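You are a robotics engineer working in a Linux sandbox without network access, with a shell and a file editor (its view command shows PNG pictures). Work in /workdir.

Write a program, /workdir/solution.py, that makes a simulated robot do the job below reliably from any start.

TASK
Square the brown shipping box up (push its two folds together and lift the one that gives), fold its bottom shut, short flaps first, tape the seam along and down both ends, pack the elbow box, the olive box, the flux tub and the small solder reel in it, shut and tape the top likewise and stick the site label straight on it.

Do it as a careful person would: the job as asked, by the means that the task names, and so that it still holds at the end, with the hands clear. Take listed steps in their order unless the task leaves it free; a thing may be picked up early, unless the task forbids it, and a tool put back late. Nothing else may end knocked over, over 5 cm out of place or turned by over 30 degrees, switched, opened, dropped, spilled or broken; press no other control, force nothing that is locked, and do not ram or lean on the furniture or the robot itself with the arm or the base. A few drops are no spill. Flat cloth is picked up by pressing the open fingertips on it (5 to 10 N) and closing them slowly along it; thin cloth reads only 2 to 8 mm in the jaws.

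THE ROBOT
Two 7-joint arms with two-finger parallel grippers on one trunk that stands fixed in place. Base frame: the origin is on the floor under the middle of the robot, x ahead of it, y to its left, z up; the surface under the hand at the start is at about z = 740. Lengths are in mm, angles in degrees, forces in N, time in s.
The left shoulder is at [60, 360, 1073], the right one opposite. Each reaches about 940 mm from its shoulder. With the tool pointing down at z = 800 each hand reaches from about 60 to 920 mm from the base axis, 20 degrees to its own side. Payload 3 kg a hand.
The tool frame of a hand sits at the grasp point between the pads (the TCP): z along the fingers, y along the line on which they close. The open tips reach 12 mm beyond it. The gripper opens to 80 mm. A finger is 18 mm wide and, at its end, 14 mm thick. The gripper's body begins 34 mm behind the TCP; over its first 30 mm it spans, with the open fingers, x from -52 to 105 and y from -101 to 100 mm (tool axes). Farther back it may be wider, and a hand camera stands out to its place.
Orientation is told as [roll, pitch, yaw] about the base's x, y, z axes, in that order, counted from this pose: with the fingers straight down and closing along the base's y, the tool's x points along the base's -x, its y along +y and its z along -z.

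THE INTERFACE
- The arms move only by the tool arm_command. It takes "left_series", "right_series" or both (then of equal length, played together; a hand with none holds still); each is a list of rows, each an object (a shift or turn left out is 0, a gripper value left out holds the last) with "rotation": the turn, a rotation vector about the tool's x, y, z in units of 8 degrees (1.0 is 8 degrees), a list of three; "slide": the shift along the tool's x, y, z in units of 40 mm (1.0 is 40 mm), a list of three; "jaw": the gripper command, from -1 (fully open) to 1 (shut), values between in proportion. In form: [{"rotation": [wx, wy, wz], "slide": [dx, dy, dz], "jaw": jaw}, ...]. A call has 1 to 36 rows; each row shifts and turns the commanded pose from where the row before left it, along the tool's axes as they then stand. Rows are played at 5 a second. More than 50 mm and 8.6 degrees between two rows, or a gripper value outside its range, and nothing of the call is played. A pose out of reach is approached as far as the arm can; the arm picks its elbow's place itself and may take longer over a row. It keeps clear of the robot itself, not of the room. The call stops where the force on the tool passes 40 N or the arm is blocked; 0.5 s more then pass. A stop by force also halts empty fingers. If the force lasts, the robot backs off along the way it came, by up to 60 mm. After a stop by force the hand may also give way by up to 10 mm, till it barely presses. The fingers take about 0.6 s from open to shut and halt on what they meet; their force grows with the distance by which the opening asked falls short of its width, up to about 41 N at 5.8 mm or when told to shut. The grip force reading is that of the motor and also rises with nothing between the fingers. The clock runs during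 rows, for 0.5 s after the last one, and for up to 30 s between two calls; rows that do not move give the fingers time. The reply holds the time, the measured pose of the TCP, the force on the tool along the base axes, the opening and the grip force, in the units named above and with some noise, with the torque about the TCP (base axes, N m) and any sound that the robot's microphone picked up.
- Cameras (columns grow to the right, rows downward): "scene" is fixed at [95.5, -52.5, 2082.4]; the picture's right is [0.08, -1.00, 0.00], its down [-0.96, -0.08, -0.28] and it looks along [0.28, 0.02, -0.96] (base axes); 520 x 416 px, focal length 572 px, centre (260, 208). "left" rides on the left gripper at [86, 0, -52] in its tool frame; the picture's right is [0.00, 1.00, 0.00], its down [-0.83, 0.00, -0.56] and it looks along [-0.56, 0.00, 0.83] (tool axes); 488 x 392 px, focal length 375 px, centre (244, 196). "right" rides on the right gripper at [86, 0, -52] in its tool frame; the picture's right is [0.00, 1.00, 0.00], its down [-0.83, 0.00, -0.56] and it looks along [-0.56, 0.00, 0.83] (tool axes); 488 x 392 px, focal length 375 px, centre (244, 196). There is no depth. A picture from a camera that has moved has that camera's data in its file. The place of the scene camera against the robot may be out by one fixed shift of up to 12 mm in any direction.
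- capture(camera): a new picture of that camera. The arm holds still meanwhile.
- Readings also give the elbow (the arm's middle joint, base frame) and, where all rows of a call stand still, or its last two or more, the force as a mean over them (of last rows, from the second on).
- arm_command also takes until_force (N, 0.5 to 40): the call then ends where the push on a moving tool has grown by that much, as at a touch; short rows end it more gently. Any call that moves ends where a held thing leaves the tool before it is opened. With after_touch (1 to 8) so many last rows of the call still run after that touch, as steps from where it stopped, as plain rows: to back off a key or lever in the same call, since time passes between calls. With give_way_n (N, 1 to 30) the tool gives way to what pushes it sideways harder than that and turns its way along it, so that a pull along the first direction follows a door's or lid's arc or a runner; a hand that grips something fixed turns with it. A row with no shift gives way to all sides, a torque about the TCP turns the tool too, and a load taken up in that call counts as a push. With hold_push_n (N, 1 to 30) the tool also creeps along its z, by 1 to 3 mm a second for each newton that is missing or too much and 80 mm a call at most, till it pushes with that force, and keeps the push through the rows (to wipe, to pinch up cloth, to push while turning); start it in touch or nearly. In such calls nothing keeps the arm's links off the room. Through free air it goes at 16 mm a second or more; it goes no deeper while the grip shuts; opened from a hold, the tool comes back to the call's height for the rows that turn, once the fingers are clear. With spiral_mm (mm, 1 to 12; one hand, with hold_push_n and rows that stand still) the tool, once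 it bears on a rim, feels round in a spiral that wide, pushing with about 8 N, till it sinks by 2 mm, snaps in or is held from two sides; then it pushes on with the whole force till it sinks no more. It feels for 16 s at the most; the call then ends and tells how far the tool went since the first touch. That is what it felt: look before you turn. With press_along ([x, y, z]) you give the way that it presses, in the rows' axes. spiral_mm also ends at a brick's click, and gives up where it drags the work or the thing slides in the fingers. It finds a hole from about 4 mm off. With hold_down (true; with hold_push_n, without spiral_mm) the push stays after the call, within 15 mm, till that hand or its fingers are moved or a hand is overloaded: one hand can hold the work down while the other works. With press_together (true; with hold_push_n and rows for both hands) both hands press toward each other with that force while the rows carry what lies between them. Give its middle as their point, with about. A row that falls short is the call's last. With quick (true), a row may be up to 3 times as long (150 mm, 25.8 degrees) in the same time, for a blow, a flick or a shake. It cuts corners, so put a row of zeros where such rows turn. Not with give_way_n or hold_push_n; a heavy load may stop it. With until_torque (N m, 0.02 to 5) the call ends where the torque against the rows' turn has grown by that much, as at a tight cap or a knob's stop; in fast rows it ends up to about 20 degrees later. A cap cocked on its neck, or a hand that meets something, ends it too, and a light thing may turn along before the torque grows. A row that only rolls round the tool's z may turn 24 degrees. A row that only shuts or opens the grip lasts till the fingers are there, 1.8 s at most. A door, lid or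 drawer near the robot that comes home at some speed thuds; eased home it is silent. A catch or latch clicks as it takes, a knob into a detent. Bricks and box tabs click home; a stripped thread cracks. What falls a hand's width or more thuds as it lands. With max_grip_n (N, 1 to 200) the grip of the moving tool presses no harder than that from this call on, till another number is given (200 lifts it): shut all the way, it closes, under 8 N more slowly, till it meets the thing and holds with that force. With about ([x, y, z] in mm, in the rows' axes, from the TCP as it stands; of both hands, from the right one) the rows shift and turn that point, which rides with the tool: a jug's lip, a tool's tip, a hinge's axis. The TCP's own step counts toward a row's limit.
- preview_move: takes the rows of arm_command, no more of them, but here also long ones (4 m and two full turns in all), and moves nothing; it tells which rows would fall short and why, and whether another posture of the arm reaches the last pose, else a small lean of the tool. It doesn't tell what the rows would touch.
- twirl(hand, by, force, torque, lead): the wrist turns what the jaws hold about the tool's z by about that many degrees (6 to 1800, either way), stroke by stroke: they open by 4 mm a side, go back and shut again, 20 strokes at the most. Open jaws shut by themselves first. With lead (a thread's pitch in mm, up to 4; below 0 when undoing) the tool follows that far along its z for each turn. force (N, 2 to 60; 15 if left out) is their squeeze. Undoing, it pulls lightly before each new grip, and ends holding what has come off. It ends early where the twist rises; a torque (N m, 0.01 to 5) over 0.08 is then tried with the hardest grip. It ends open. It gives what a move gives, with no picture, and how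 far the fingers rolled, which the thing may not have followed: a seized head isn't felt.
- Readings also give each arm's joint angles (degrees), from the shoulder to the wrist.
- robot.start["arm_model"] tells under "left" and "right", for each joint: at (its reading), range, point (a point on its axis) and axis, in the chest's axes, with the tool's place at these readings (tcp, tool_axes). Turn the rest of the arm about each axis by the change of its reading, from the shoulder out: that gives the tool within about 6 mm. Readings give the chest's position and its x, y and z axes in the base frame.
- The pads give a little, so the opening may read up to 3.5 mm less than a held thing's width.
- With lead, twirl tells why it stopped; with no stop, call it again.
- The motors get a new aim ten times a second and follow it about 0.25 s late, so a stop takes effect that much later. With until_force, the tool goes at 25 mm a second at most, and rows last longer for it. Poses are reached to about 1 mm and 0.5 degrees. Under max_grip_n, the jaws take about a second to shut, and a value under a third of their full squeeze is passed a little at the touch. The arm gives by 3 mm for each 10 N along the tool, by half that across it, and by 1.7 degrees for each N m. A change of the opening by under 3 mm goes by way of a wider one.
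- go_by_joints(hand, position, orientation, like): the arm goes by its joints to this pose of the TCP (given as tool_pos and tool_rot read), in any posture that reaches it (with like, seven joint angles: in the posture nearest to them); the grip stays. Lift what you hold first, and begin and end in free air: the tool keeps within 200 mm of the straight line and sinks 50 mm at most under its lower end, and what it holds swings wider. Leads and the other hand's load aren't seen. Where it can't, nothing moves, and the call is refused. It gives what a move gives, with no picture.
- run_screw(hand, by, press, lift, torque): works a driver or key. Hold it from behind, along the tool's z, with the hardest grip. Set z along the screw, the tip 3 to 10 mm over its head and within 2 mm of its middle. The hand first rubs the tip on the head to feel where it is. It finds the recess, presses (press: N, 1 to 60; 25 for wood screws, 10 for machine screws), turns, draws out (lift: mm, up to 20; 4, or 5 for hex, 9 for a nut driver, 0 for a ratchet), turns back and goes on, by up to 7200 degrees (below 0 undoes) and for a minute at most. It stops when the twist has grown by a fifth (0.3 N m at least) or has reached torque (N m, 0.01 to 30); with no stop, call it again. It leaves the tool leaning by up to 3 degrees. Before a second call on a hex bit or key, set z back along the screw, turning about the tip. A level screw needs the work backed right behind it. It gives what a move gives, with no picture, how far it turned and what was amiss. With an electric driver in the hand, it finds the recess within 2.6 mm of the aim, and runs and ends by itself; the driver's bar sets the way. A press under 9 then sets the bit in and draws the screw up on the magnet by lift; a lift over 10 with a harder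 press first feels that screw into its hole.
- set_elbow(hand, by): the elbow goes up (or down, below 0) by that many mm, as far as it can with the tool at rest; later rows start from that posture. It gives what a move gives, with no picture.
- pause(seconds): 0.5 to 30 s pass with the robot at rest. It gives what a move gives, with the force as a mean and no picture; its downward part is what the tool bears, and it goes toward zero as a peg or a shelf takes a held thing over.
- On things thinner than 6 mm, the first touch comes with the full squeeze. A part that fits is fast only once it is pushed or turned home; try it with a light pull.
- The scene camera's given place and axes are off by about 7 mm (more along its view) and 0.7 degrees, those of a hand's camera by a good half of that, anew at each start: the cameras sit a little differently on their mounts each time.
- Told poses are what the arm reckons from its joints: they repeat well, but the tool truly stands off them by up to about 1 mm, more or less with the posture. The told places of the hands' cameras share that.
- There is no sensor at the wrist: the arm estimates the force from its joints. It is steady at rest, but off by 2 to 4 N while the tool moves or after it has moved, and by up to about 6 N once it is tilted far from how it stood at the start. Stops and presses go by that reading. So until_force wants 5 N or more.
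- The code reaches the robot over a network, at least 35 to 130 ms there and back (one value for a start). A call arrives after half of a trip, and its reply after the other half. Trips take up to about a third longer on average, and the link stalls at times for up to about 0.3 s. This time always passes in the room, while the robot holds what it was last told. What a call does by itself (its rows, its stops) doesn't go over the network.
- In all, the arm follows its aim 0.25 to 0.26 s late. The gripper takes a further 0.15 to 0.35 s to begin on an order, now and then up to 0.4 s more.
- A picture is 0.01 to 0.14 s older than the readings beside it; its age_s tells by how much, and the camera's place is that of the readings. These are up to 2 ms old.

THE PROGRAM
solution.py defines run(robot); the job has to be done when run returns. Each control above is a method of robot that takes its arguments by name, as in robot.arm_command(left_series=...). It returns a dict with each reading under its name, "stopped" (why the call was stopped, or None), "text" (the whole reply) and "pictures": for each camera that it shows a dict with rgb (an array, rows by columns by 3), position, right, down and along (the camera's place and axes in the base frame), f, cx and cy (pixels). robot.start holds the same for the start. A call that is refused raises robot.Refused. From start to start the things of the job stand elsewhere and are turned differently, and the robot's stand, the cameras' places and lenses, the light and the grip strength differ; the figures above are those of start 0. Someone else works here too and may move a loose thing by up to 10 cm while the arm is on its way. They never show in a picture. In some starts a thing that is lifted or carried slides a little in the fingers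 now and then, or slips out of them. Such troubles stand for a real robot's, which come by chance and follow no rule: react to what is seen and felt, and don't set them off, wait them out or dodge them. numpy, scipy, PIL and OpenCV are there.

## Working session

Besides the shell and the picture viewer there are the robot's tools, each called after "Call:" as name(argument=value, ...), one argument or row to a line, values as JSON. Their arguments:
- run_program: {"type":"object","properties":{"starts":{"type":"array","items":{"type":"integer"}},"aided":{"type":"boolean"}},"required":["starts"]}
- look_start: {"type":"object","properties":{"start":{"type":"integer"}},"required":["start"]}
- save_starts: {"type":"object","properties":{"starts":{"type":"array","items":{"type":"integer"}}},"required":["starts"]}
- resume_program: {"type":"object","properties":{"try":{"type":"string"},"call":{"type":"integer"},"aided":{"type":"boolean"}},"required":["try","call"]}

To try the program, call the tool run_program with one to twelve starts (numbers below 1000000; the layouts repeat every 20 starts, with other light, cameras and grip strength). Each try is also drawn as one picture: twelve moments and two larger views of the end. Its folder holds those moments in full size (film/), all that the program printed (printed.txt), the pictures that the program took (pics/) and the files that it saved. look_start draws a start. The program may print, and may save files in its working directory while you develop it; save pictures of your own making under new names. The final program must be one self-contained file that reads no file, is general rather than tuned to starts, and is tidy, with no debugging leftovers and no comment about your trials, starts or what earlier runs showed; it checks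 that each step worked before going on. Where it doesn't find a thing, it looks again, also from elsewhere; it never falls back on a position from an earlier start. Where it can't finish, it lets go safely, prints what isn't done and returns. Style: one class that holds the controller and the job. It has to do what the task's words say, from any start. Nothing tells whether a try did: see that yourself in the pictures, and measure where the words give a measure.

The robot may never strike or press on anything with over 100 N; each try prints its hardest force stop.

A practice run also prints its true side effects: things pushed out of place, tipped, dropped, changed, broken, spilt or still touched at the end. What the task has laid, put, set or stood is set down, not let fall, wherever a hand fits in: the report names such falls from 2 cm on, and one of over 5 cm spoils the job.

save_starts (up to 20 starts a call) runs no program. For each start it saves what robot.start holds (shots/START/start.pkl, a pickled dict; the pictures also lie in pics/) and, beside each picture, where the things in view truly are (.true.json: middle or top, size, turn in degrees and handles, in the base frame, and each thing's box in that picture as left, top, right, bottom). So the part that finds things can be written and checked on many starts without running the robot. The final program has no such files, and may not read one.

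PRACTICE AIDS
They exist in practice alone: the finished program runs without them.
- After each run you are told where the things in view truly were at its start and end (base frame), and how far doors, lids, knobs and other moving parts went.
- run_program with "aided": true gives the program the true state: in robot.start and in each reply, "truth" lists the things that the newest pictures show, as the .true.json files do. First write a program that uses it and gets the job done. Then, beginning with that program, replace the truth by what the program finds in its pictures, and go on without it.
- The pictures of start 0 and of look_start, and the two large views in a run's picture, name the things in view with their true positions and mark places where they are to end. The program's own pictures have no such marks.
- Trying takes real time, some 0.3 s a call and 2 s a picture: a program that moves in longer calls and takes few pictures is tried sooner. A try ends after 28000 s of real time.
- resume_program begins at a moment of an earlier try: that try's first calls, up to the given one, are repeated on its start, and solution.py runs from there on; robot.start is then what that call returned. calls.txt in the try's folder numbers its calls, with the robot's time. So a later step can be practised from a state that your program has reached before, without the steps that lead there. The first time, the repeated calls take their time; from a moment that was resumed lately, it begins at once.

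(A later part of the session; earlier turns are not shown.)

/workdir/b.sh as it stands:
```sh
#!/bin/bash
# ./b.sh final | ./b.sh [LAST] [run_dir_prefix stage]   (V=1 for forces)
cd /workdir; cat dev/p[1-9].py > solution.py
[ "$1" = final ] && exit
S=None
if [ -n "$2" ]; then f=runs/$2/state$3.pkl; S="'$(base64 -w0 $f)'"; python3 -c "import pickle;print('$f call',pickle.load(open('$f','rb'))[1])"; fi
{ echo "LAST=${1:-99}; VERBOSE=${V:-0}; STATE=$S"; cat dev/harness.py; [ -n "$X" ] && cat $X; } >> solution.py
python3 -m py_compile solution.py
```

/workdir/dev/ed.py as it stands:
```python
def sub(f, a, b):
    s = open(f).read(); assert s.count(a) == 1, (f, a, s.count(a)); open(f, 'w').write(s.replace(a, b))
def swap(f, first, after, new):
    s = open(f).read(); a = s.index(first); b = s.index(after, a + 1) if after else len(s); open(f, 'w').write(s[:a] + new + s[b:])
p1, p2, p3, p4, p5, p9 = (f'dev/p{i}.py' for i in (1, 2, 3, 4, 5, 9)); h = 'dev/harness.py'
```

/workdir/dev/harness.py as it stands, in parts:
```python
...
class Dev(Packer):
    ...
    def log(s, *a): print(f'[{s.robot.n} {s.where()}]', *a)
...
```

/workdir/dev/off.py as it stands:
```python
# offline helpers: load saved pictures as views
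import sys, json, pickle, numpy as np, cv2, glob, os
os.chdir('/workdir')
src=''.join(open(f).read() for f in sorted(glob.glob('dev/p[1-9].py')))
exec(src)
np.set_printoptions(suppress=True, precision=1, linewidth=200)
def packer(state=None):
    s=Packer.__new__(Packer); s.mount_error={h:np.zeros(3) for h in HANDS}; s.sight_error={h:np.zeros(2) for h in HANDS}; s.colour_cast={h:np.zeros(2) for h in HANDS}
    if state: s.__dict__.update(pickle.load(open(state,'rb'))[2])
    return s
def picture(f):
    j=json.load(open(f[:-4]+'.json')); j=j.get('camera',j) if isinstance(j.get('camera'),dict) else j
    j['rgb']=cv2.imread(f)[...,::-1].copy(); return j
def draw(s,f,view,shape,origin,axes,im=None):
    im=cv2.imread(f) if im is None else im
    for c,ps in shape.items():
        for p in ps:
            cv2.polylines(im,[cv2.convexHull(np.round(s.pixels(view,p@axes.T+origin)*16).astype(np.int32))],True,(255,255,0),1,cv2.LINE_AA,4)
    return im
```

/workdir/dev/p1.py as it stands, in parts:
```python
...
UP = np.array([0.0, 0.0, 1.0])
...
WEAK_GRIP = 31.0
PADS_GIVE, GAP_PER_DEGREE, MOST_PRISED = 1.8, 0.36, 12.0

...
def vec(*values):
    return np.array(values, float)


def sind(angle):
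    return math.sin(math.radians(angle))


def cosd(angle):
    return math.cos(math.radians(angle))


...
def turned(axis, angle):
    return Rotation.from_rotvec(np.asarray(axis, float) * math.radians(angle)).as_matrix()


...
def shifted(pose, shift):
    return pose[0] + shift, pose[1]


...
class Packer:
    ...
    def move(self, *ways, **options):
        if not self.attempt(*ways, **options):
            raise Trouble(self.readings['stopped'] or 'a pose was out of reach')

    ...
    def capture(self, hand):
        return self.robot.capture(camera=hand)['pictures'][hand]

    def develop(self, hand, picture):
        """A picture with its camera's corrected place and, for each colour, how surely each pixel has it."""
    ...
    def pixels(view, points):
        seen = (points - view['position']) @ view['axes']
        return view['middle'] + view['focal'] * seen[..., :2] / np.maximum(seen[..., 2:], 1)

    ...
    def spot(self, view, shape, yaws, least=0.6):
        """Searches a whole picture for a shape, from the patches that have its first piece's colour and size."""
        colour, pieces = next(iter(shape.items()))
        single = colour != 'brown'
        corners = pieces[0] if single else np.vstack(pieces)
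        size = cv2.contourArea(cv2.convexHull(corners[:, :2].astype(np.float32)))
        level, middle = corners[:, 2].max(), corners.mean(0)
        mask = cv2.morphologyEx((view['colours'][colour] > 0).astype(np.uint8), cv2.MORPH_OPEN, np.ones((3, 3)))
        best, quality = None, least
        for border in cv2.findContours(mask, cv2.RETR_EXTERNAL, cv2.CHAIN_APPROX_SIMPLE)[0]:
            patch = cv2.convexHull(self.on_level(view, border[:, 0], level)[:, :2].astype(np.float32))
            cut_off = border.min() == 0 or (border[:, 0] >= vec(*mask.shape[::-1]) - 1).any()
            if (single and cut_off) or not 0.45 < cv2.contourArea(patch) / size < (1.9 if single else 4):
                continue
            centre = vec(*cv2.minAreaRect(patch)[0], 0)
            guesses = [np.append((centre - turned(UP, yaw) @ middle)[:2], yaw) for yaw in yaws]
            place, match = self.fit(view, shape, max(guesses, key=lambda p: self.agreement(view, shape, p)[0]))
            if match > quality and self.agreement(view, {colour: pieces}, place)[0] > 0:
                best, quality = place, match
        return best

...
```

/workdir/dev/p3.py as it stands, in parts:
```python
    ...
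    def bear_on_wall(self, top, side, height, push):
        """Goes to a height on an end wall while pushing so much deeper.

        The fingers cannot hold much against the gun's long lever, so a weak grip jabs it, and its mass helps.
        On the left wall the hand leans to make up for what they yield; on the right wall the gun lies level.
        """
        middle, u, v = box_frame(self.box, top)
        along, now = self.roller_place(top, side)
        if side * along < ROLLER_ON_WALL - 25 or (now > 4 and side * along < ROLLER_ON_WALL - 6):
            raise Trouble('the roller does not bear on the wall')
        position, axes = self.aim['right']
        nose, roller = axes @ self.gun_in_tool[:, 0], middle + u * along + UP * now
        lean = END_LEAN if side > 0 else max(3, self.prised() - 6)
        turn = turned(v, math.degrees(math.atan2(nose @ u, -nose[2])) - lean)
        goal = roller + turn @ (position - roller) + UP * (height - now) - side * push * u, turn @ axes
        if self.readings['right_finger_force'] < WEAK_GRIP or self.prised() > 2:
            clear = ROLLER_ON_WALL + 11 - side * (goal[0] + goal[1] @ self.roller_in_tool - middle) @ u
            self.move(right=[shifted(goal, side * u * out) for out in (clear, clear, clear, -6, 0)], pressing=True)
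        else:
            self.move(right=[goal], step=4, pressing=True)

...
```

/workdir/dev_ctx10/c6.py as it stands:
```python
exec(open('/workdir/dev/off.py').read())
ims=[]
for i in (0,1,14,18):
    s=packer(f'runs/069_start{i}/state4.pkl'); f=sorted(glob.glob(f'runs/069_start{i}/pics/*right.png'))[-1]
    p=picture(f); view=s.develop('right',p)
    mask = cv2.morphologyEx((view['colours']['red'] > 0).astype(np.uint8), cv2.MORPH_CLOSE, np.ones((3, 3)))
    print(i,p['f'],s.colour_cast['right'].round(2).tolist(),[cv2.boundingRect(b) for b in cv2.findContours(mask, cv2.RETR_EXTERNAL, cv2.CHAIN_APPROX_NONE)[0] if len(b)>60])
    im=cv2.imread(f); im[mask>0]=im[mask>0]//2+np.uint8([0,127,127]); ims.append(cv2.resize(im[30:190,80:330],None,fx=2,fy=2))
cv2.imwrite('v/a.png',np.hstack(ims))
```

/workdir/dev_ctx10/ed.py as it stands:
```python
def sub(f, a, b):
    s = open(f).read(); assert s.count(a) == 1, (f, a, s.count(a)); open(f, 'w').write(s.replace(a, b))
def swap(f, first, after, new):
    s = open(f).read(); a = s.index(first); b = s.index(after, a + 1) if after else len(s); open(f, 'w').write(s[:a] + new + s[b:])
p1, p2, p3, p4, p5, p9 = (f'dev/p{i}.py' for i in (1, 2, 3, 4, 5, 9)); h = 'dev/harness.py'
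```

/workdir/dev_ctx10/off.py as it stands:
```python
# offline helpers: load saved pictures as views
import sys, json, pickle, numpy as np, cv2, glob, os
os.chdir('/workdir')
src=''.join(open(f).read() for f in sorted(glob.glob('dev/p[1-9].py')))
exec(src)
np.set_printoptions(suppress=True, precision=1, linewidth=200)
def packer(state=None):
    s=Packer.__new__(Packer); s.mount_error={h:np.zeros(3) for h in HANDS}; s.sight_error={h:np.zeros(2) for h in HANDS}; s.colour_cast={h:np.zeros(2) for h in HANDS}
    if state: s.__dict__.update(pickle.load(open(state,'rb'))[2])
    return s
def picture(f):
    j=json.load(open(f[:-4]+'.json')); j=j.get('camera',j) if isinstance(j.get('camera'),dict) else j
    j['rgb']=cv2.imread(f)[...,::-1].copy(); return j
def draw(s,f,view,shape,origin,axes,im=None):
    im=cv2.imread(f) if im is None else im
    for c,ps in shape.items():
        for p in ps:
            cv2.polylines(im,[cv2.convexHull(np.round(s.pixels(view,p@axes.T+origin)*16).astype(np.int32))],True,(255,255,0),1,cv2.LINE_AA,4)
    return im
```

View /workdir/v/m.png

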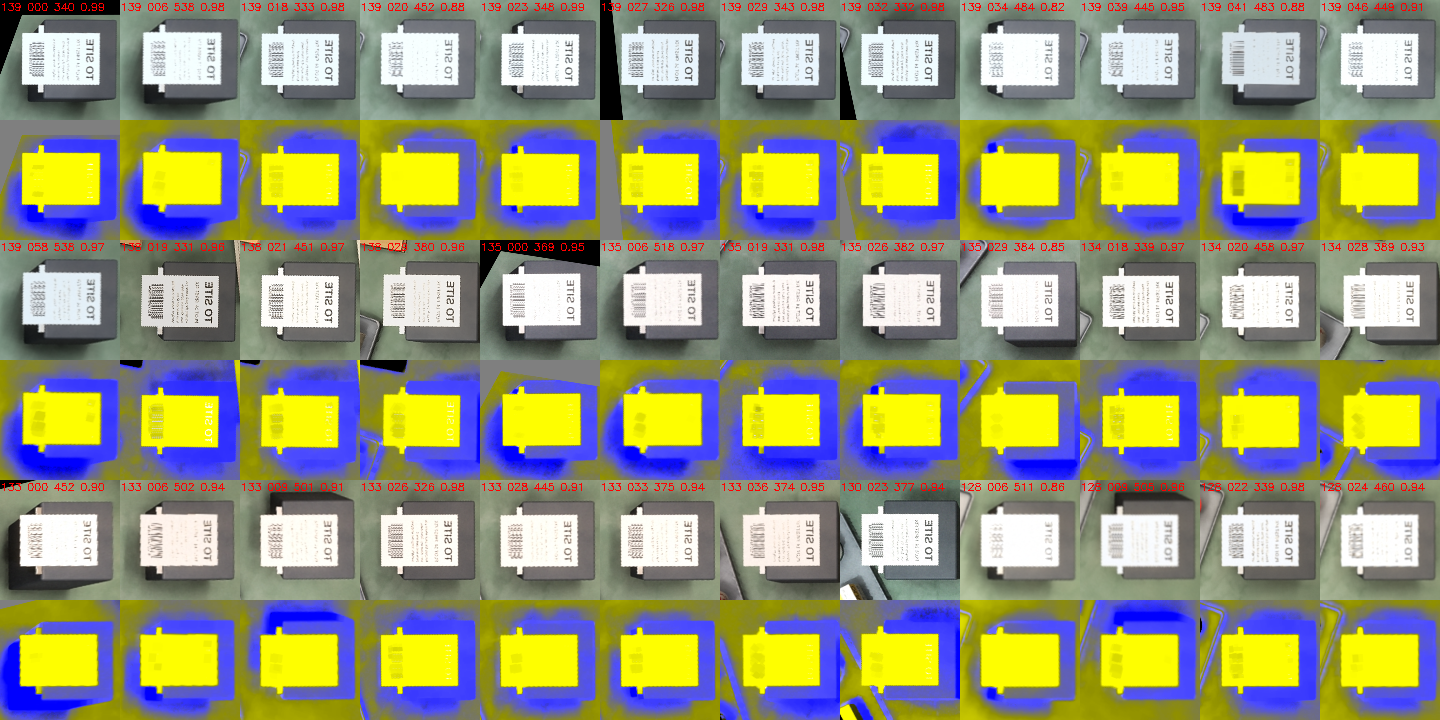

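```bash
cd /workdir; cat > /tmp/e.py <<'E'
exec(open('dev/ed.py').read())
sub(p1,"""        mask = cv2.morphologyEx((view['colours'][colour] > 0).astype(np.uint8), cv2.MORPH_OPEN, np.ones((3, 3)))
        best, quality = None, least
        for border in cv2.findContours(mask, cv2.RETR_EXTERNAL,""","""        mask = (view['colours'][colour] > (0.6 if colour == 'white' else 0)).astype(np.uint8)
        mask = cv2.morphologyEx(mask, cv2.MORPH_OPEN, np.ones((3, 3)))
        best, quality = None, least
        for border in cv2.findContours(mask, cv2.RETR_LIST,""")
E
python3 /tmp/e.py; python3 dev/c6.py; cp v/m.png v/lab.png
cat > /tmp/g.py <<'E'
exec(open('dev/off.py').read())
s=packer('runs/100_start123/state5.pkl'); import re
L=open('runs/100_start123/log.txt').read(); m=re.findall(r'\[(\d+)\] found tape gun',L[L.index('== 4'):])[0]
f=f'runs/100_start123/pics/{int(m):03d}_right.png'; p=picture(f); view=s.develop('right',p); g0=s.gun
ims=[]
for z in (769,790):
    g=np.stack(np.meshgrid(np.arange(-180,200,0.5),np.arange(90,-110,-0.5)),-1); sh=g.shape[:2]; g=g.reshape(-1,2)
    px=s.pixels(view,vec(g0[0],g0[1],z)+np.column_stack([g,np.zeros(len(g))])@turned(UP,g0[2]).T).reshape(*sh,2).astype(np.float32)
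    im=cv2.remap(p['rgb'][...,::-1].copy(),px[...,0],px[...,1],cv2.INTER_CUBIC)
    P=lambda x,y:(int((x+180)*2),int((90-y)*2))
    cv2.circle(im,P(141,-50),25,(255,255,0),1)
    for a in (8,20):
        c=vec(141-12.6*sind(-a)*-1,-50-12.6*cosd(a)); cv2.line(im,P(*c),P(c[0]-45*cosd(a),c[1]+45*sind(a)),(0,255,255),1)
    ims.append(im)
cv2.imwrite('v/m.png',np.hstack(ims))
E
python3 /tmp/g.py
```

```text
2 206 [0.7, 0.85, 0.94, 0.96, 0.97] [ 0.1 -0.1  0.1] [2.1 1.8 0.5]Traceback (most recent call last):
  File "/tmp/g.py", line 4, in <module>
    f=f'runs/100_start123/pics/{int(m):03d}_right.png'; p=picture(f); view=s.develop('right',p); g0=s.gun
                                                          ~~~~~~~^^^
  File "<string>", line 12, in picture
FileNotFoundError: [Errno 2] No such file or directory: 'runs/100_start123/pics/087_right.json'
```

View /workdir/v/m.png

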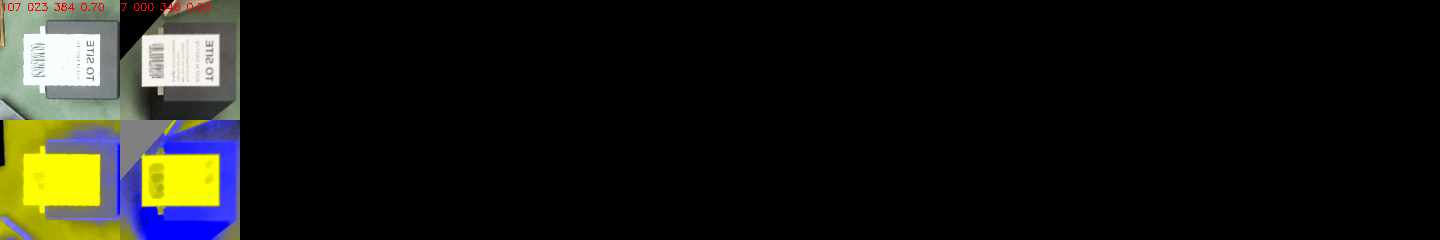

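```bash
cd /workdir; sed -i "s|^f=f'runs/100_start123/pics/{int(m):03d}_right.png';|f=min(glob.glob('runs/100_start123/pics/*_right.png'),key=lambda f:abs(int(f[-13:-10])-int(m)+0.6)); print(f,m);|" /tmp/g.py; python3 /tmp/g.py
```

```text
runs/100_start123/pics/086_right.png 87
```

View /workdir/v/m.png

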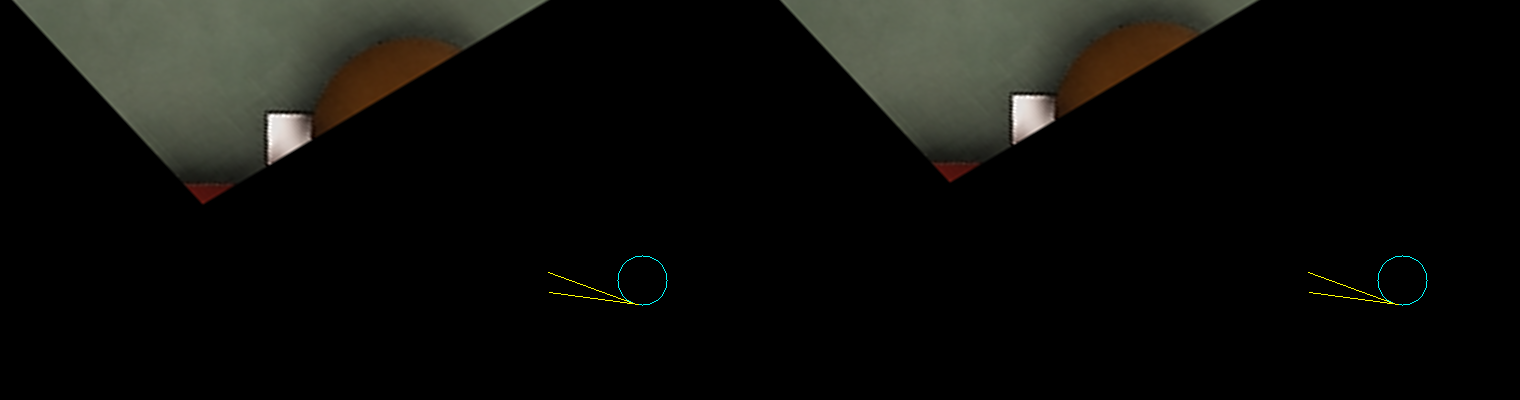

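```bash
cd /workdir; sed -i "s|-int(m)+0.6|-int(m)+3.6|" /tmp/g.py; python3 /tmp/g.py
```

```text
runs/100_start123/pics/086_right.png 87
```

View /workdir/v/m.png

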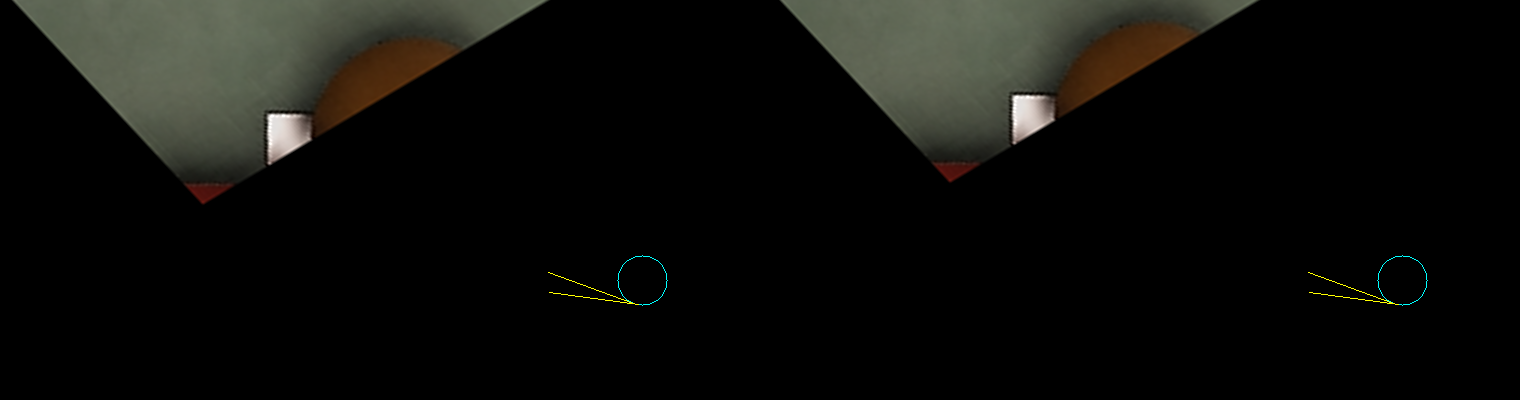

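```bash
cd /workdir; sed -i "s|^f=min(glob.*print(f,m);|f=max([f for f in glob.glob('runs/100_start123/pics/0[6-8]*_right.png')],key=lambda f:s.agreement(s.develop('right',picture(f)),LYING_GUN,s.gun)[0]*(picture(f)['position'][2]>1100)); print(f);|" /tmp/g.py; python3 /tmp/g.py
```

```text
runs/100_start123/pics/068_right.png
```

View /workdir/v/m.png

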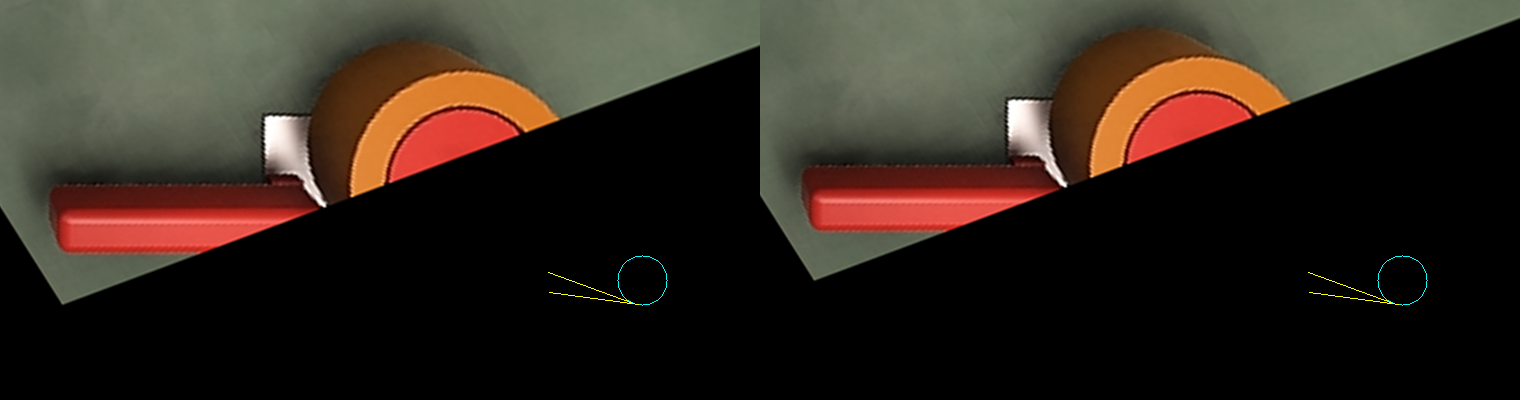

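```bash
cd /workdir; sed -i "s|state5|state1|; s|^f=max.*print(f);|f=min(glob.glob('runs/100_start123/pics/0[01]*_right.png'),key=lambda f:np.linalg.norm(s.pixels(s.develop('right',picture(f)),vec(*s.gun[:2],769))-(244,180))); print(f);|; s|for z in (769,790)|for z in (745,790)|" /tmp/g.py; python3 /tmp/g.py
```

```text
runs/100_start123/pics/009_right.png
```

View /workdir/v/m.png

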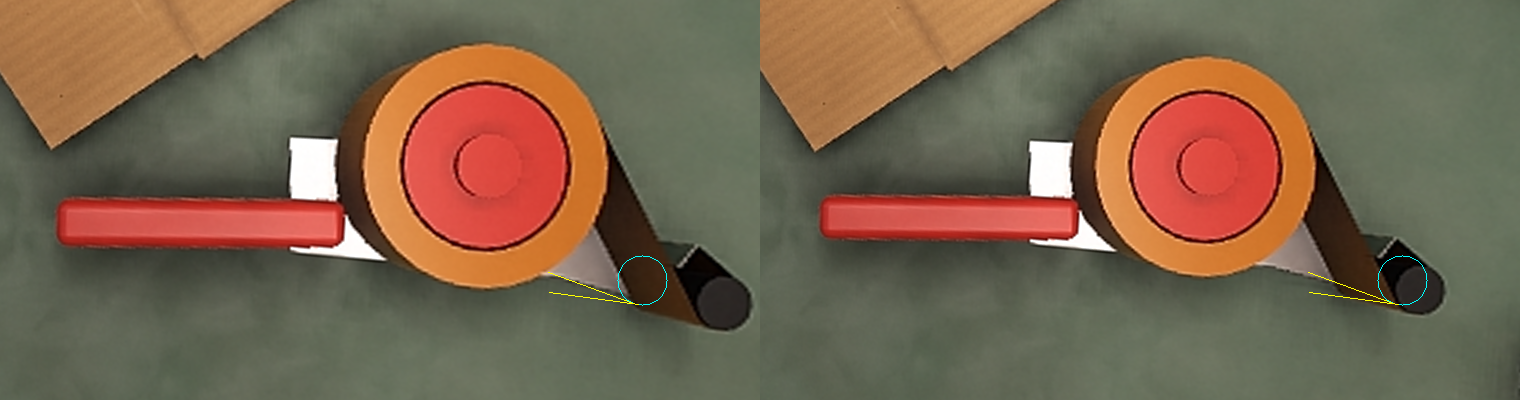

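```bash
cd /workdir; cat > /tmp/e.py <<'E'
exec(open('dev/ed.py').read())
sub(p3,"""            self.move(right=[shifted(goal, side * u * out) for out in (clear, clear, clear, -6, 0)], pressing=True)""",
"""            jab = (clear, clear, clear, -6 if side > 0 else -18, 0)
            self.move(right=[shifted(goal, side * u * out) for out in jab], step=100, pressing=True, quick=side < 0)""")
sub(p1,"1.8, 0.36, 12.0","1.8, 0.36, 16.0")
E
python3 /tmp/e.py; sed -i 's/step=100, pressing=True, quick=side < 0/step=100, pressing=True, quick=True/' dev/p3.py; V=0 ./b.sh 4 100_start128 4
cat > t.sh <<'E'
#!/bin/bash
# tail of the newest log, filtered
cd /workdir; grep -E "${1:-.}" $(ls -d runs/* | tail -1)/log.txt | cut -c1-${2:-170}
E
chmod +x t.sh
```

```text
runs/100_start128/state4.pkl call 99
```

Call:
resume_program(
  try="runs/100_start128",
  call=99,
)

```text
start 128: the program ran to its end; ended at 397 s after 70 calls; force stops 0; side effects: none; picture: runs/104_start128/film.png
truly, at the start (base frame, mm): brown shipping box middle [477.0, -116.0, 742.0], turned -80.0 degrees; elbow box middle [491.0, 230.0, 764.0], turned -85.0 degrees; brown shipping box inside top [433.0, -124.0, 828.0], turned -80.0 degrees; olive box middle [411.0, 125.0, 760.0], turned -85.0 degrees; flux tub middle [501.0, 131.0, 764.0], turned -85.0 degrees; small solder reel middle [401.0, 227.0, 759.0], turned -85.0 degrees; site label middle [628.0, 160.0, 815.0], turned -104.0 degrees; brown shipping box back wall middle [507.0, -283.0, 752.0], turned to 178.0 degrees (shut 90.0, open 0.0); brown shipping box back top flap middle [599.0, -267.0, 752.0], turned to 0.0 degrees (shut 90.0, open 0.0); brown shipping box left wall middle [471.0, -82.0, 749.0], turned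 to 2.0 degrees (shut 90.0, open 0.0); brown shipping box front top flap middle [570.0, -100.0, 742.0], turned to 0.0 degrees (shut 90.0, open 0.0); brown shipping box left top flap middle [560.0, -66.0, 749.0], turned to 0.0 degrees (shut 90.0, open 0.0); brown shipping box right wall middle [513.0, -318.0, 745.0], turned to 2.0 degrees (shut 90.0, open 0.0); brown shipping box back bottom flap middle [415.0, -300.0, 752.0], turned to 0.0 degrees (shut 90.0, open 0.0); brown shipping box right top flap middle [602.0, -302.0, 745.0], turned to -0.0 degrees (shut 90.0, open 0.0); brown shipping box front bottom flap middle [385.0, -133.0, 742.0], turned to 0.0 degrees (shut 90.0, open 0.0)
truly, at the end (base frame, mm): brown shipping box middle [401.0, -158.0, 876.0], turned -94.0 degrees; elbow box middle [491.0, 230.0, 764.0], turned -85.0 degrees; brown shipping box inside top [487.0, -164.0, 921.0], turned -94.0 degrees; olive box middle [411.0, 125.0, 760.0], turned -85.0 degrees; small solder reel middle [401.0, 227.0, 759.0], turned -85.0 degrees; site label middle [628.0, 160.0, 815.0], turned -104.0 degrees; brown shipping box right bottom flap middle [481.0, -240.0, 923.0], turned to 90.6 degrees (shut 90.0, open 0.0); brown shipping box right wall middle [480.0, -283.0, 876.0], turned to 91.5 degrees (shut 90.0, open 0.0); red tape gun middle [479.0, -536.0, 769.0], turned -23.0 degrees; brown shipping box front bottom flap middle [444.0, -161.0, 927.0], turned to 90.3 degrees (shut 90.0, open 0.0); brown shipping box back bottom flap middle [531.0, -162.0, 927.0], turned to 90.1 degrees (shut 90.0, open 0.0); order tray middle [451.0, 181.0, 746.0], turned -85.0 degrees; brown shipping box right top flap middle [480.0, -283.0, 787.0], turned to -0.0 degrees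 (shut 90.0, open 0.0); brown shipping box left wall middle [495.0, -40.0, 876.0], turned to 91.5 degrees (shut 90.0, open 0.0); brown shipping box left bottom flap middle [494.0, -83.0, 922.0], turned to 91.4 degrees (shut 90.0, open 0.0); label feeder middle [653.0, 154.0, 777.0], turned -104.0 degrees
truly, parts that move: brown shipping box back wall turns from 90 (shut) to 0 (open) degrees: 178 at the start, 88.4 to 178 on the way, 88.5 at the end; brown shipping box back top flap turns from 90 (shut) to 0 (open) degrees: 0 at the start, -1 to 0.7 on the way, 0.5 at the end; brown shipping box left wall turns from 90 (shut) to 0 (open) degrees: 2 at the start, 2 to 91.6 on the way, 91.5 at the end; brown shipping box front top flap turns from 90 (shut) to 0 (open) degrees: 0 at the start, 0 to 2.8 on the way, 1.2 at the end; brown shipping box left top flap turns from 90 (shut) to 0 (open) degrees: 0 at the start, 0 to 0 on the way, 0 at the end; brown shipping box right wall turns from 90 (shut) to 0 (open) degrees: 2 at the start, 2 to 91.6 on the way, 91.5 at the end; brown shipping box back bottom flap turns from 90 (shut) to 0 (open) degrees: 0 at the start, 0 to 90.3 on the way, 90.1 at the end; brown shipping box right top flap turns from 90 (shut) to 0 (open) degrees: -0 at the start, -0 to -0 on the way, -0 at the end
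DONE
```

```bash
cd /workdir; ./t.sh 'wall|start_tape|TROU|snap'; ./b.sh 4 100_start111 4
```

```text
[123 start_tape:1055] roller [-146.1  -45.     3. ] [-147.6  -45.4    0.2] 22.0 [ 0.4 -0.6 -2.6] [-1.4  0.5 16. ] 
[124 start_tape:1056] roller [-128.1  -45.     3. ] [-135.1  -45.6    0.9] 22.0 [-1.1  2.9 -3.5] [-1.3  0.5 15.7] 
[125 bear_on_wall:1437]    wall (-45.0, 6) [-141.2  -46.2] pry 1.7 [-0.3  0.  -3.3] rip
[126 bear_on_wall:1437]    wall (-28, 5) [-139.9  -27.9] pry 2.2 [ 0.2  0.9 -3. ] rip
[127 bear_on_wall:1437]    wall (-6, 4) [-140.6   -6.6] pry 3.6 [ 0.2  1.2 -3.7] rip
[128 start_tape:1063] roller [-132.1   30. ] [-131.5   29.5    0.2] 22.0 [ 0.  -0.3 -4.6] [-1.7 -0.5 15.6] 
[129 start_tape:1065] roller [-106.1   24. ] [-105.1   23.3    0.7] 22.0 [ 0.9 -0.8 -2.2] [-1.5 -2.1 15.4] 
[130 start_tape:1067] roller [-106.1   21. ] [-106.1   22.5    0.8] 22.0 [0.1 0.3 2. ] [-1.  -1.7 14.6] rip
[131 start_tape:1067] roller [-106.1   18. ] [-106.1   22.3    0.9] 22.0 [0.7 0.6 8.3] [-1.3 -1.8 14.5] 
[139 bear_on_wall:1437]    wall (-12, 2) [149.5 -12. ] pry 3.1 [ 0.9 -0.5 -4.3] 
[140 bear_on_wall:1437]    wall (-28, 3) [148.3 -32.1] pry 4.2 [ 2.3 -1.2 -3.5] 
[141 bear_on_wall:1437]    wall (-28, 3) [145.2 -27.6] pry 4.2 [ 1.1 -0.5 -3.5] 
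[142 bear_on_wall:1437]    wall (-28, 3) [143.8 -32.8] pry 5.3 [ 1.5 -0.3 -4.1] 
[143 bear_on_wall:1437]    wall (-28, 3) [144.6 -37. ] pry 7.2 [-0.2 -2.1 -4.6] rip
[144 bear_on_wall:1437]    wall (-47.0, 2) [145.6 -53.3] pry 8.6 [ 0.8  0.2 -4. ] 
[145 bear_on_wall:1437]    wall (-47.0, 2) [144.2 -50.4] pry 9.4 [ 1.  -0.4 -4.1] 
[146 bear_on_wall:1437]    wall (-47.0, 2) [144.3 -49.9] pry 10.3 [ 0.8 -0.3 -4.9] 
[147 bear_on_wall:1437]    wall (-47.0, 2) [144.9 -52.7] pry 11.4 [-0.2 -0.7 -3.8] 
[148 bear_on_wall:1437]    wall (-47.0, 2) [145.1 -51.1] pry 12.5 [ 0.6 -1.8 -3.4] 
[149 bear_on_wall:1437]    wall (-47.0, 2) [145.6 -51.4] pry 13.6 [-0.7 -0.6 -4.5] 
[150 bear_on_wall:1437]    wall (-47.0, 2) [145.8 -50.3] pry 14.4 [ 0.5 -1.4 -3.9] rip
[152 end_tape:1093] heard: snap
[152 end_tape:1093] roller [210.8 -45.  -37. ] [209.2 -44.3  -0.9] 27.2 [-0.6  0.4 -5.1] [-0.3  1.  13.3] snap
runs/100_start111/state4.pkl call 86
```

Call:
resume_program(
  try="runs/100_start111",
  call=86,
)

```text
start 111: the program ran to its end; ended at 310 s after 44 calls; force stops 1, the hardest at 44 N; side effects: none; picture: runs/105_start111/film.png
truly, at the start (base frame, mm): elbow box middle [444.0, 267.0, 764.0], turned -168.0 degrees; brown shipping box inside top [425.0, -90.0, 828.0], turned -86.0 degrees; olive box middle [330.0, 334.0, 760.0], turned -168.0 degrees; flux tub middle [346.0, 246.0, 764.0], turned -168.0 degrees; small solder reel middle [429.0, 356.0, 759.0], turned -168.0 degrees; site label middle [614.0, 183.0, 815.0], turned -96.0 degrees; brown shipping box left wall middle [466.0, -51.0, 749.0], turned to 2.0 degrees (shut 90.0, open 0.0); order tray middle [390.0, 301.0, 746.0], turned -168.0 degrees; brown shipping box left top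 flap middle [556.0, -44.0, 749.0], turned to 0.0 degrees (shut 90.0, open 0.0); brown shipping box front top flap middle [563.0, -79.0, 742.0], turned to 0.0 degrees (shut 90.0, open 0.0); brown shipping box left bottom flap middle [377.0, -58.0, 749.0], turned to 0.0 degrees (shut 90.0, open 0.0); brown shipping box front bottom flap middle [375.0, -93.0, 742.0], turned to 0.0 degrees (shut 90.0, open 0.0); brown shipping box back wall middle [482.0, -255.0, 752.0], turned to 178.0 degrees (shut 90.0, open 0.0); brown shipping box back top flap middle [576.0, -248.0, 752.0], turned to 0.0 degrees (shut 90.0, open 0.0); brown shipping box back bottom flap middle [389.0, -263.0, 752.0], turned to 0.0 degrees (shut 90.0, open 0.0); brown shipping box right wall middle [485.0, -291.0, 745.0], turned to 2.0 degrees (shut 90.0, open 0.0)
truly, at the end (base frame, mm): elbow box middle [444.0, 267.0, 764.0], turned -168.0 degrees; olive box middle [330.0, 334.0, 760.0], turned -168.0 degrees; flux tub middle [346.0, 246.0, 764.0], turned -168.0 degrees; small solder reel middle [429.0, 356.0, 759.0], turned -168.0 degrees; site label middle [614.0, 183.0, 815.0], turned -96.0 degrees; red tape gun middle [637.0, -555.0, 768.0], turned -123.0 degrees; brown shipping box back top flap middle [374.0, -565.0, 783.0], turned to -0.2 degrees (shut 90.0, open 0.0); shipping box leaflet middle [800.0, -133.0, 873.0], turned -96.0 degrees
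truly, parts that move: brown shipping box left wall turns from 90 (shut) to 0 (open) degrees: 2 at the start, 2 to 130.3 on the way, 87.7 at the end; brown shipping box left top flap turns from 90 (shut) to 0 (open) degrees: 0 at the start, 0 to 0.2 on the way, 0.2 at the end; brown shipping box front top flap turns from 90 (shut) to 0 (open) degrees: 0 at the start, 0 to 1 on the way, 0.8 at the end; brown shipping box left bottom flap turns from 90 (shut) to 0 (open) degrees: 0 at the start, 0 to 149.8 on the way, 91.5 at the end; brown shipping box front bottom flap turns from 90 (shut) to 0 (open) degrees: 0 at the start, 0 to 90.3 on the way, 50.9 at the end; brown shipping box back wall turns from 90 (shut) to 0 (open) degrees: 178 at the start, 49.7 to 178 on the way, 92.3 at the end; brown shipping box back top flap turns from 90 (shut) to 0 (open) degrees: 0 at the start, -2.9 to 1.4 on the way, -0.2 at the end; brown shipping box back bottom flap turns from 90 (shut) to 0 (open) degrees: 0 at the start, 0 to 90.3 on the way, 53.1 at the end
TROUBLE [120] the roller does not bear on the wall tape_bottom:1164 tape:1157 run_tape:1107 start_tape:1061 stick_on_wall:1033 bear_on_wall:1437 bear_on_wall:1015
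TROUBLE [129] stopped in row 13 (right hand): the force on the tool passed its limit at 44 N (the readings are from after th let_go:363 break_off_taping:1133 put_gun_back:963
TROUBLE [130] what was held slipped out of the fingers let_go:363 put_gun_back:960 travel:314
GAVE UP tape its bottom
```

```bash
cd /workdir; ./t.sh 'wall|start_tape|TROU|snap'
```

```text
[110 start_tape:1055] roller [-146.1  -45.     3. ] [-146.5  -45.4    0.3] 22.1 [-0.7 -0.6 -5.1] [ 0.7  0.6 16.1] 
[111 start_tape:1056] roller [-128.1  -45.     3. ] [-134.7  -45.6    0.3] 22.1 [ 0.1  1.9 -5.2] [ 1.5  0.6 15.1] 
[112 bear_on_wall:1437]    wall (-45.0, 6) [-139.9  -45.6] pry 1.7 [ 1.3  0.1 -4.3] 
[113 bear_on_wall:1437]    wall (-45.0, 6) [-139.1  -45.5] pry 2.5 [ 0.7  1.3 -4.6] rip
[114 bear_on_wall:1437]    wall (-28, 5) [-134.   -27.9] pry 2.5 [-0.9  1.3 -4.8] rip
[115 bear_on_wall:1437]    wall (-6, 4) [-136.6   -6.6] pry 3.6 [ 1.   0.9 -4.3] 
[116 bear_on_wall:1437]    wall (-6, 4) [-135.    -6.3] pry 4.4 [-1.3  0.8 -5.8] 
[117 bear_on_wall:1437]    wall (-6, 4) [-133.8   -5.9] pry 5.3 [ 1.2  0.5 -4.9] 
[118 bear_on_wall:1437]    wall (-6, 4) [-130.1   -6.4] pry 5.3 [ 0.4 -0.4 -4.8] 
[119 bear_on_wall:1437]    wall (-6, 4) [-122.3   -5.2] pry 4.4 [ 0.  -0.3 -5.2] 
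[120 bear_on_wall:1437]    wall (-6, 4) [-110.7   -5.7] pry 2.5 [-0.3 -0.3 -5. ] 
TROUBLE [120] the roller does not bear on the wall tape_bottom:1164 tape:1157 run_tape:1107 start_tape:1061 stick_on_wall:1033 bear_on_wall:1437 bear_on_wall:1015
[126 travel:314] heard: snap
TROUBLE [129] stopped in row 13 (right hand): the force on the tool passed its limit at 44 N (the readings are from after th let_go:363 break_off_taping:1133 put_gun_back
TROUBLE [130] what was held slipped out of the fingers let_go:363 put_gun_back:960 travel:314
```

```bash
cd /workdir; ls runs/105_start111/film; sed -n '110,131p' runs/105_start111/calls.txt | cut -c1-12 | tr '\n' ' '; ./t.sh '^\[1(0[6-9]|2[1-9]|3)' 260; python3 - <<'E'
import cv2,glob,numpy as np
fs=sorted(glob.glob('/workdir/runs/105_start111/film/*'))[4:]
ims=[cv2.resize(cv2.imread(f),(400,320)) for f in fs]
cv2.imwrite('/workdir/v/m.png',np.vstack([np.hstack(ims[:4]),np.hstack(ims[4:8])]))
E
```

```text
00_0s.png
01_18s.png
02_37s.png
03_56s.png
04_76s.png
05_103s.png
06_133s.png
07_157s.png
08_192s.png
09_229s.png
10_272s.png
11_310s.png
110 266.4 s  111 268.0 s  112 269.6 s  113 271.9 s  114 274.2 s  115 276.7 s  116 279.0 s  117 280.8 s  118 282.5 s  119 284.8 s  120 287.0 s  121 288.4 s  122 289.6 s  123 291.2 s  124 293.4 s  125 296.6 s  126 299.5 s  127 301.1 s  128 302.5 s  129 305.8 s  130 309.5 s  [106 run_tape:1103] roller [-161.1   40. ] [-161.6   40.     0.4] 22.1 [-0.6 -1.2 -3.9] [ 1.  -0.6  0.5] 
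[109 sight_gun:1416] gun reach None [-18.1  32.5 262.6] grip 20.8
[109 sight_seam:1418] seam [-5.1  0.4 -0.5] true None [ 484.6 -159.4   -4.7]
[126 travel:314] heard: snap
[127 put_gun_back:961] STOP stopped in row 5 (right hand): touch [ 379.9 -152.  1001.9] [ 589.9 -529.1 1020.1]
[129 put_gun_back:963] STOP stopped in row 13 (right hand): the force on the tool passed its limit at 44 N (the readings are from after th [ 379.8 -151.8 1002. ] [ 438.3 -531.8  895.8]
[130 travel:314] STOP stopped in row 13 (right hand): the held thing left the tool; the commanded pose is now the measured one [ 379.9 -152.  1001.9] [ 587.2 -528.9 1031.4]
```

View /workdir/v/m.png

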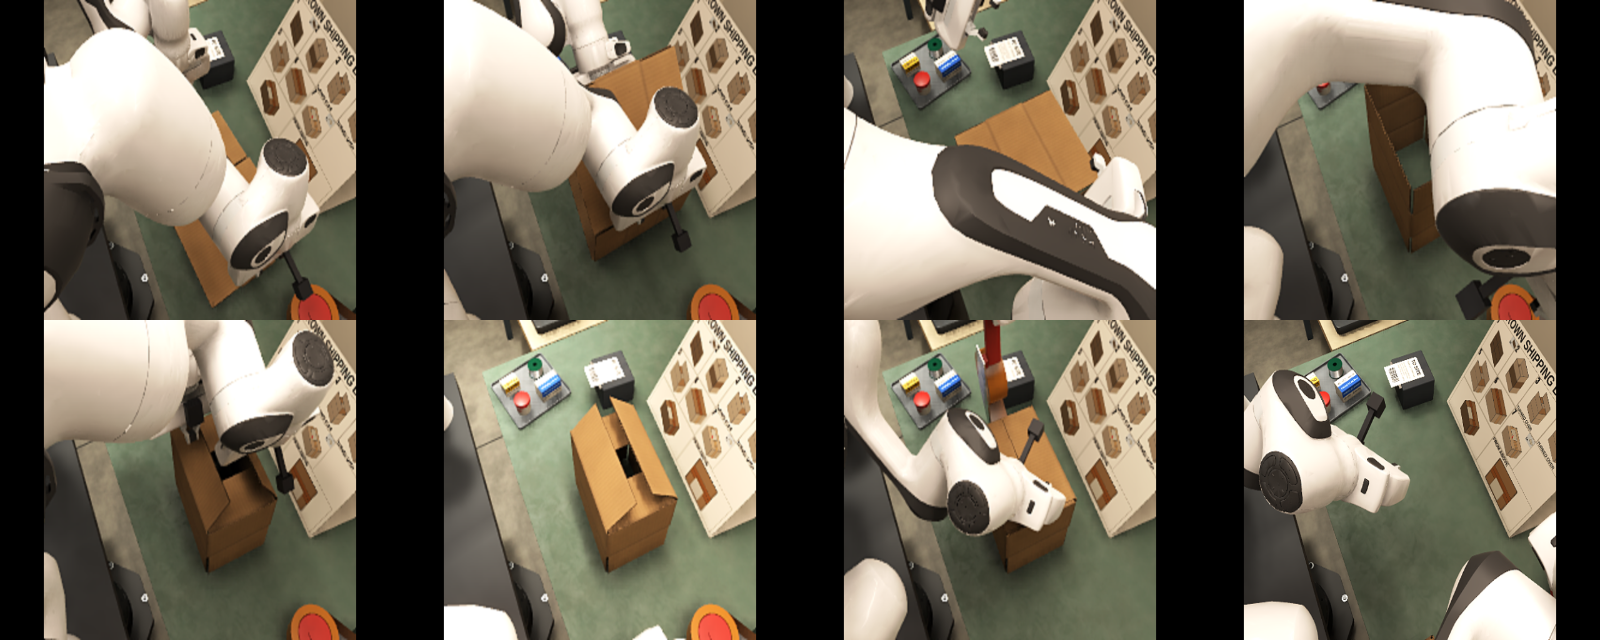

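```bash
cd /workdir; cp solution.py /tmp/sol_keep.py; cat > solution.py <<'E'
def run(robot):
    robot.capture(camera='right'); robot.capture(camera='left')
E
```

```text
(no output)
```

Call:
resume_program(
  try="runs/105_start111",
  call=120,
)

```text
start 111: the program ran to its end; ended at 287 s after 2 calls; force stops 0; side effects: order box back bottom is still touched; order box front bottom is still touched; order gun is still touched; picture: runs/106_start111/film.png
truly, at the start (base frame, mm): elbow box middle [444.0, 267.0, 764.0], turned -168.0 degrees; brown shipping box inside top [425.0, -90.0, 828.0], turned -86.0 degrees; olive box middle [330.0, 334.0, 760.0], turned -168.0 degrees; flux tub middle [346.0, 246.0, 764.0], turned -168.0 degrees; small solder reel middle [429.0, 356.0, 759.0], turned -168.0 degrees; site label middle [614.0, 183.0, 815.0], turned -96.0 degrees; brown shipping box left wall middle [466.0, -51.0, 749.0], turned to 2.0 degrees (shut 90.0, open 0.0); order tray middle [390.0, 301.0, 746.0], turned -168.0 degrees; brown shipping box left top flap middle [556.0, -44.0, 749.0], turned to 0.0 degrees (shut 90.0, open 0.0); brown shipping box front top flap middle [563.0, -79.0, 742.0], turned to 0.0 degrees (shut 90.0, open 0.0); brown shipping box left bottom flap middle [377.0, -58.0, 749.0], turned to 0.0 degrees (shut 90.0, open 0.0); brown shipping box front bottom flap middle [375.0, -93.0, 742.0], turned to 0.0 degrees (shut 90.0, open 0.0); brown shipping box back wall middle [482.0, -255.0, 752.0], turned to 178.0 degrees (shut 90.0, open 0.0); brown shipping box back top flap middle [576.0, -248.0, 752.0], turned to 0.0 degrees (shut 90.0, open 0.0); brown shipping box back bottom flap middle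 [389.0, -263.0, 752.0], turned to 0.0 degrees (shut 90.0, open 0.0); brown shipping box right wall middle [485.0, -291.0, 745.0], turned to 2.0 degrees (shut 90.0, open 0.0)
truly, at the end (base frame, mm): brown shipping box middle [399.0, -157.0, 876.0], turned -94.0 degrees; elbow box middle [444.0, 267.0, 764.0], turned -168.0 degrees; brown shipping box inside top [486.0, -163.0, 921.0], turned -94.0 degrees; olive box middle [330.0, 334.0, 760.0], turned -168.0 degrees; flux tub middle [346.0, 246.0, 764.0], turned -168.0 degrees; small solder reel middle [429.0, 356.0, 759.0], turned -168.0 degrees; site label middle [614.0, 183.0, 815.0], turned -96.0 degrees; brown shipping box right bottom flap middle [480.0, -240.0, 922.0], turned to 91.2 degrees (shut 90.0, open 0.0); brown shipping box back bottom flap middle [529.0, -163.0, 927.0], turned to 90.3 degrees (shut 90.0, open 0.0); brown shipping box front bottom flap middle [442.0, -160.0, 927.0], turned to 90.3 degrees (shut 90.0, open 0.0); brown shipping box right wall middle [478.0, -283.0, 876.0], turned to 90.8 degrees (shut 90.0, open 0.0); brown shipping box back wall middle [572.0, -166.0, 876.0], turned to 89.2 degrees (shut 90.0, open 0.0); brown shipping box left bottom flap middle [492.0, -83.0, 922.0], turned to 90.9 degrees (shut 90.0, open 0.0); brown shipping box left wall middle [494.0, -40.0, 876.0], turned to 90.8 degrees (shut 90.0, open 0.0); brown shipping box right top flap middle [477.0, -283.0, 786.0], turned to -0.0 degrees (shut 90.0, open 0.0); red tape gun middle [496.0, 8.0, 1034.0], turned 83.0 degrees
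truly, parts that move: brown shipping box left wall turns from 90 (shut) to 0 (open) degrees: 2 at the start, 2 to 90.8 on the way, 90.8 at the end; brown shipping box left top flap turns from 90 (shut) to 0 (open) degrees: 0 at the start, 0 to 0 on the way, 0 at the end; brown shipping box front top flap turns from 90 (shut) to 0 (open) degrees: 0 at the start, 0 to 0.7 on the way, 0.7 at the end; brown shipping box left bottom flap turns from 90 (shut) to 0 (open) degrees: 0 at the start, 0 to 90.9 on the way, 90.9 at the end; brown shipping box front bottom flap turns from 90 (shut) to 0 (open) degrees: 0 at the start, 0 to 90.3 on the way, 90.3 at the end; brown shipping box back wall turns from 90 (shut) to 0 (open) degrees: 178 at the start, 89 to 178 on the way, 89.2 at the end; brown shipping box back top flap turns from 90 (shut) to 0 (open) degrees: 0 at the start, -1.2 to 0.3 on the way, 0 at the end; brown shipping box back bottom flap turns from 90 (shut) to 0 (open) degrees: 0 at the start, 0 to 90.3 on the way, 90.3 at the end
```

```bash
cd /workdir; cp /tmp/sol_keep.py solution.py; d=$(ls -d runs/* | tail -1); ls $d/pics; python3 - <<E
import cv2,glob,numpy as np
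fs=sorted(glob.glob('$d/pics/*t.png'))[-2:]+sorted(glob.glob('$d/film/*'))[-1:]
cv2.imwrite('v/m.png',np.hstack([cv2.resize(cv2.imread(f),(520,416)) for f in fs]))
E
```

```text
155_right.json
155_right.png
156_left.json
156_left.png
```

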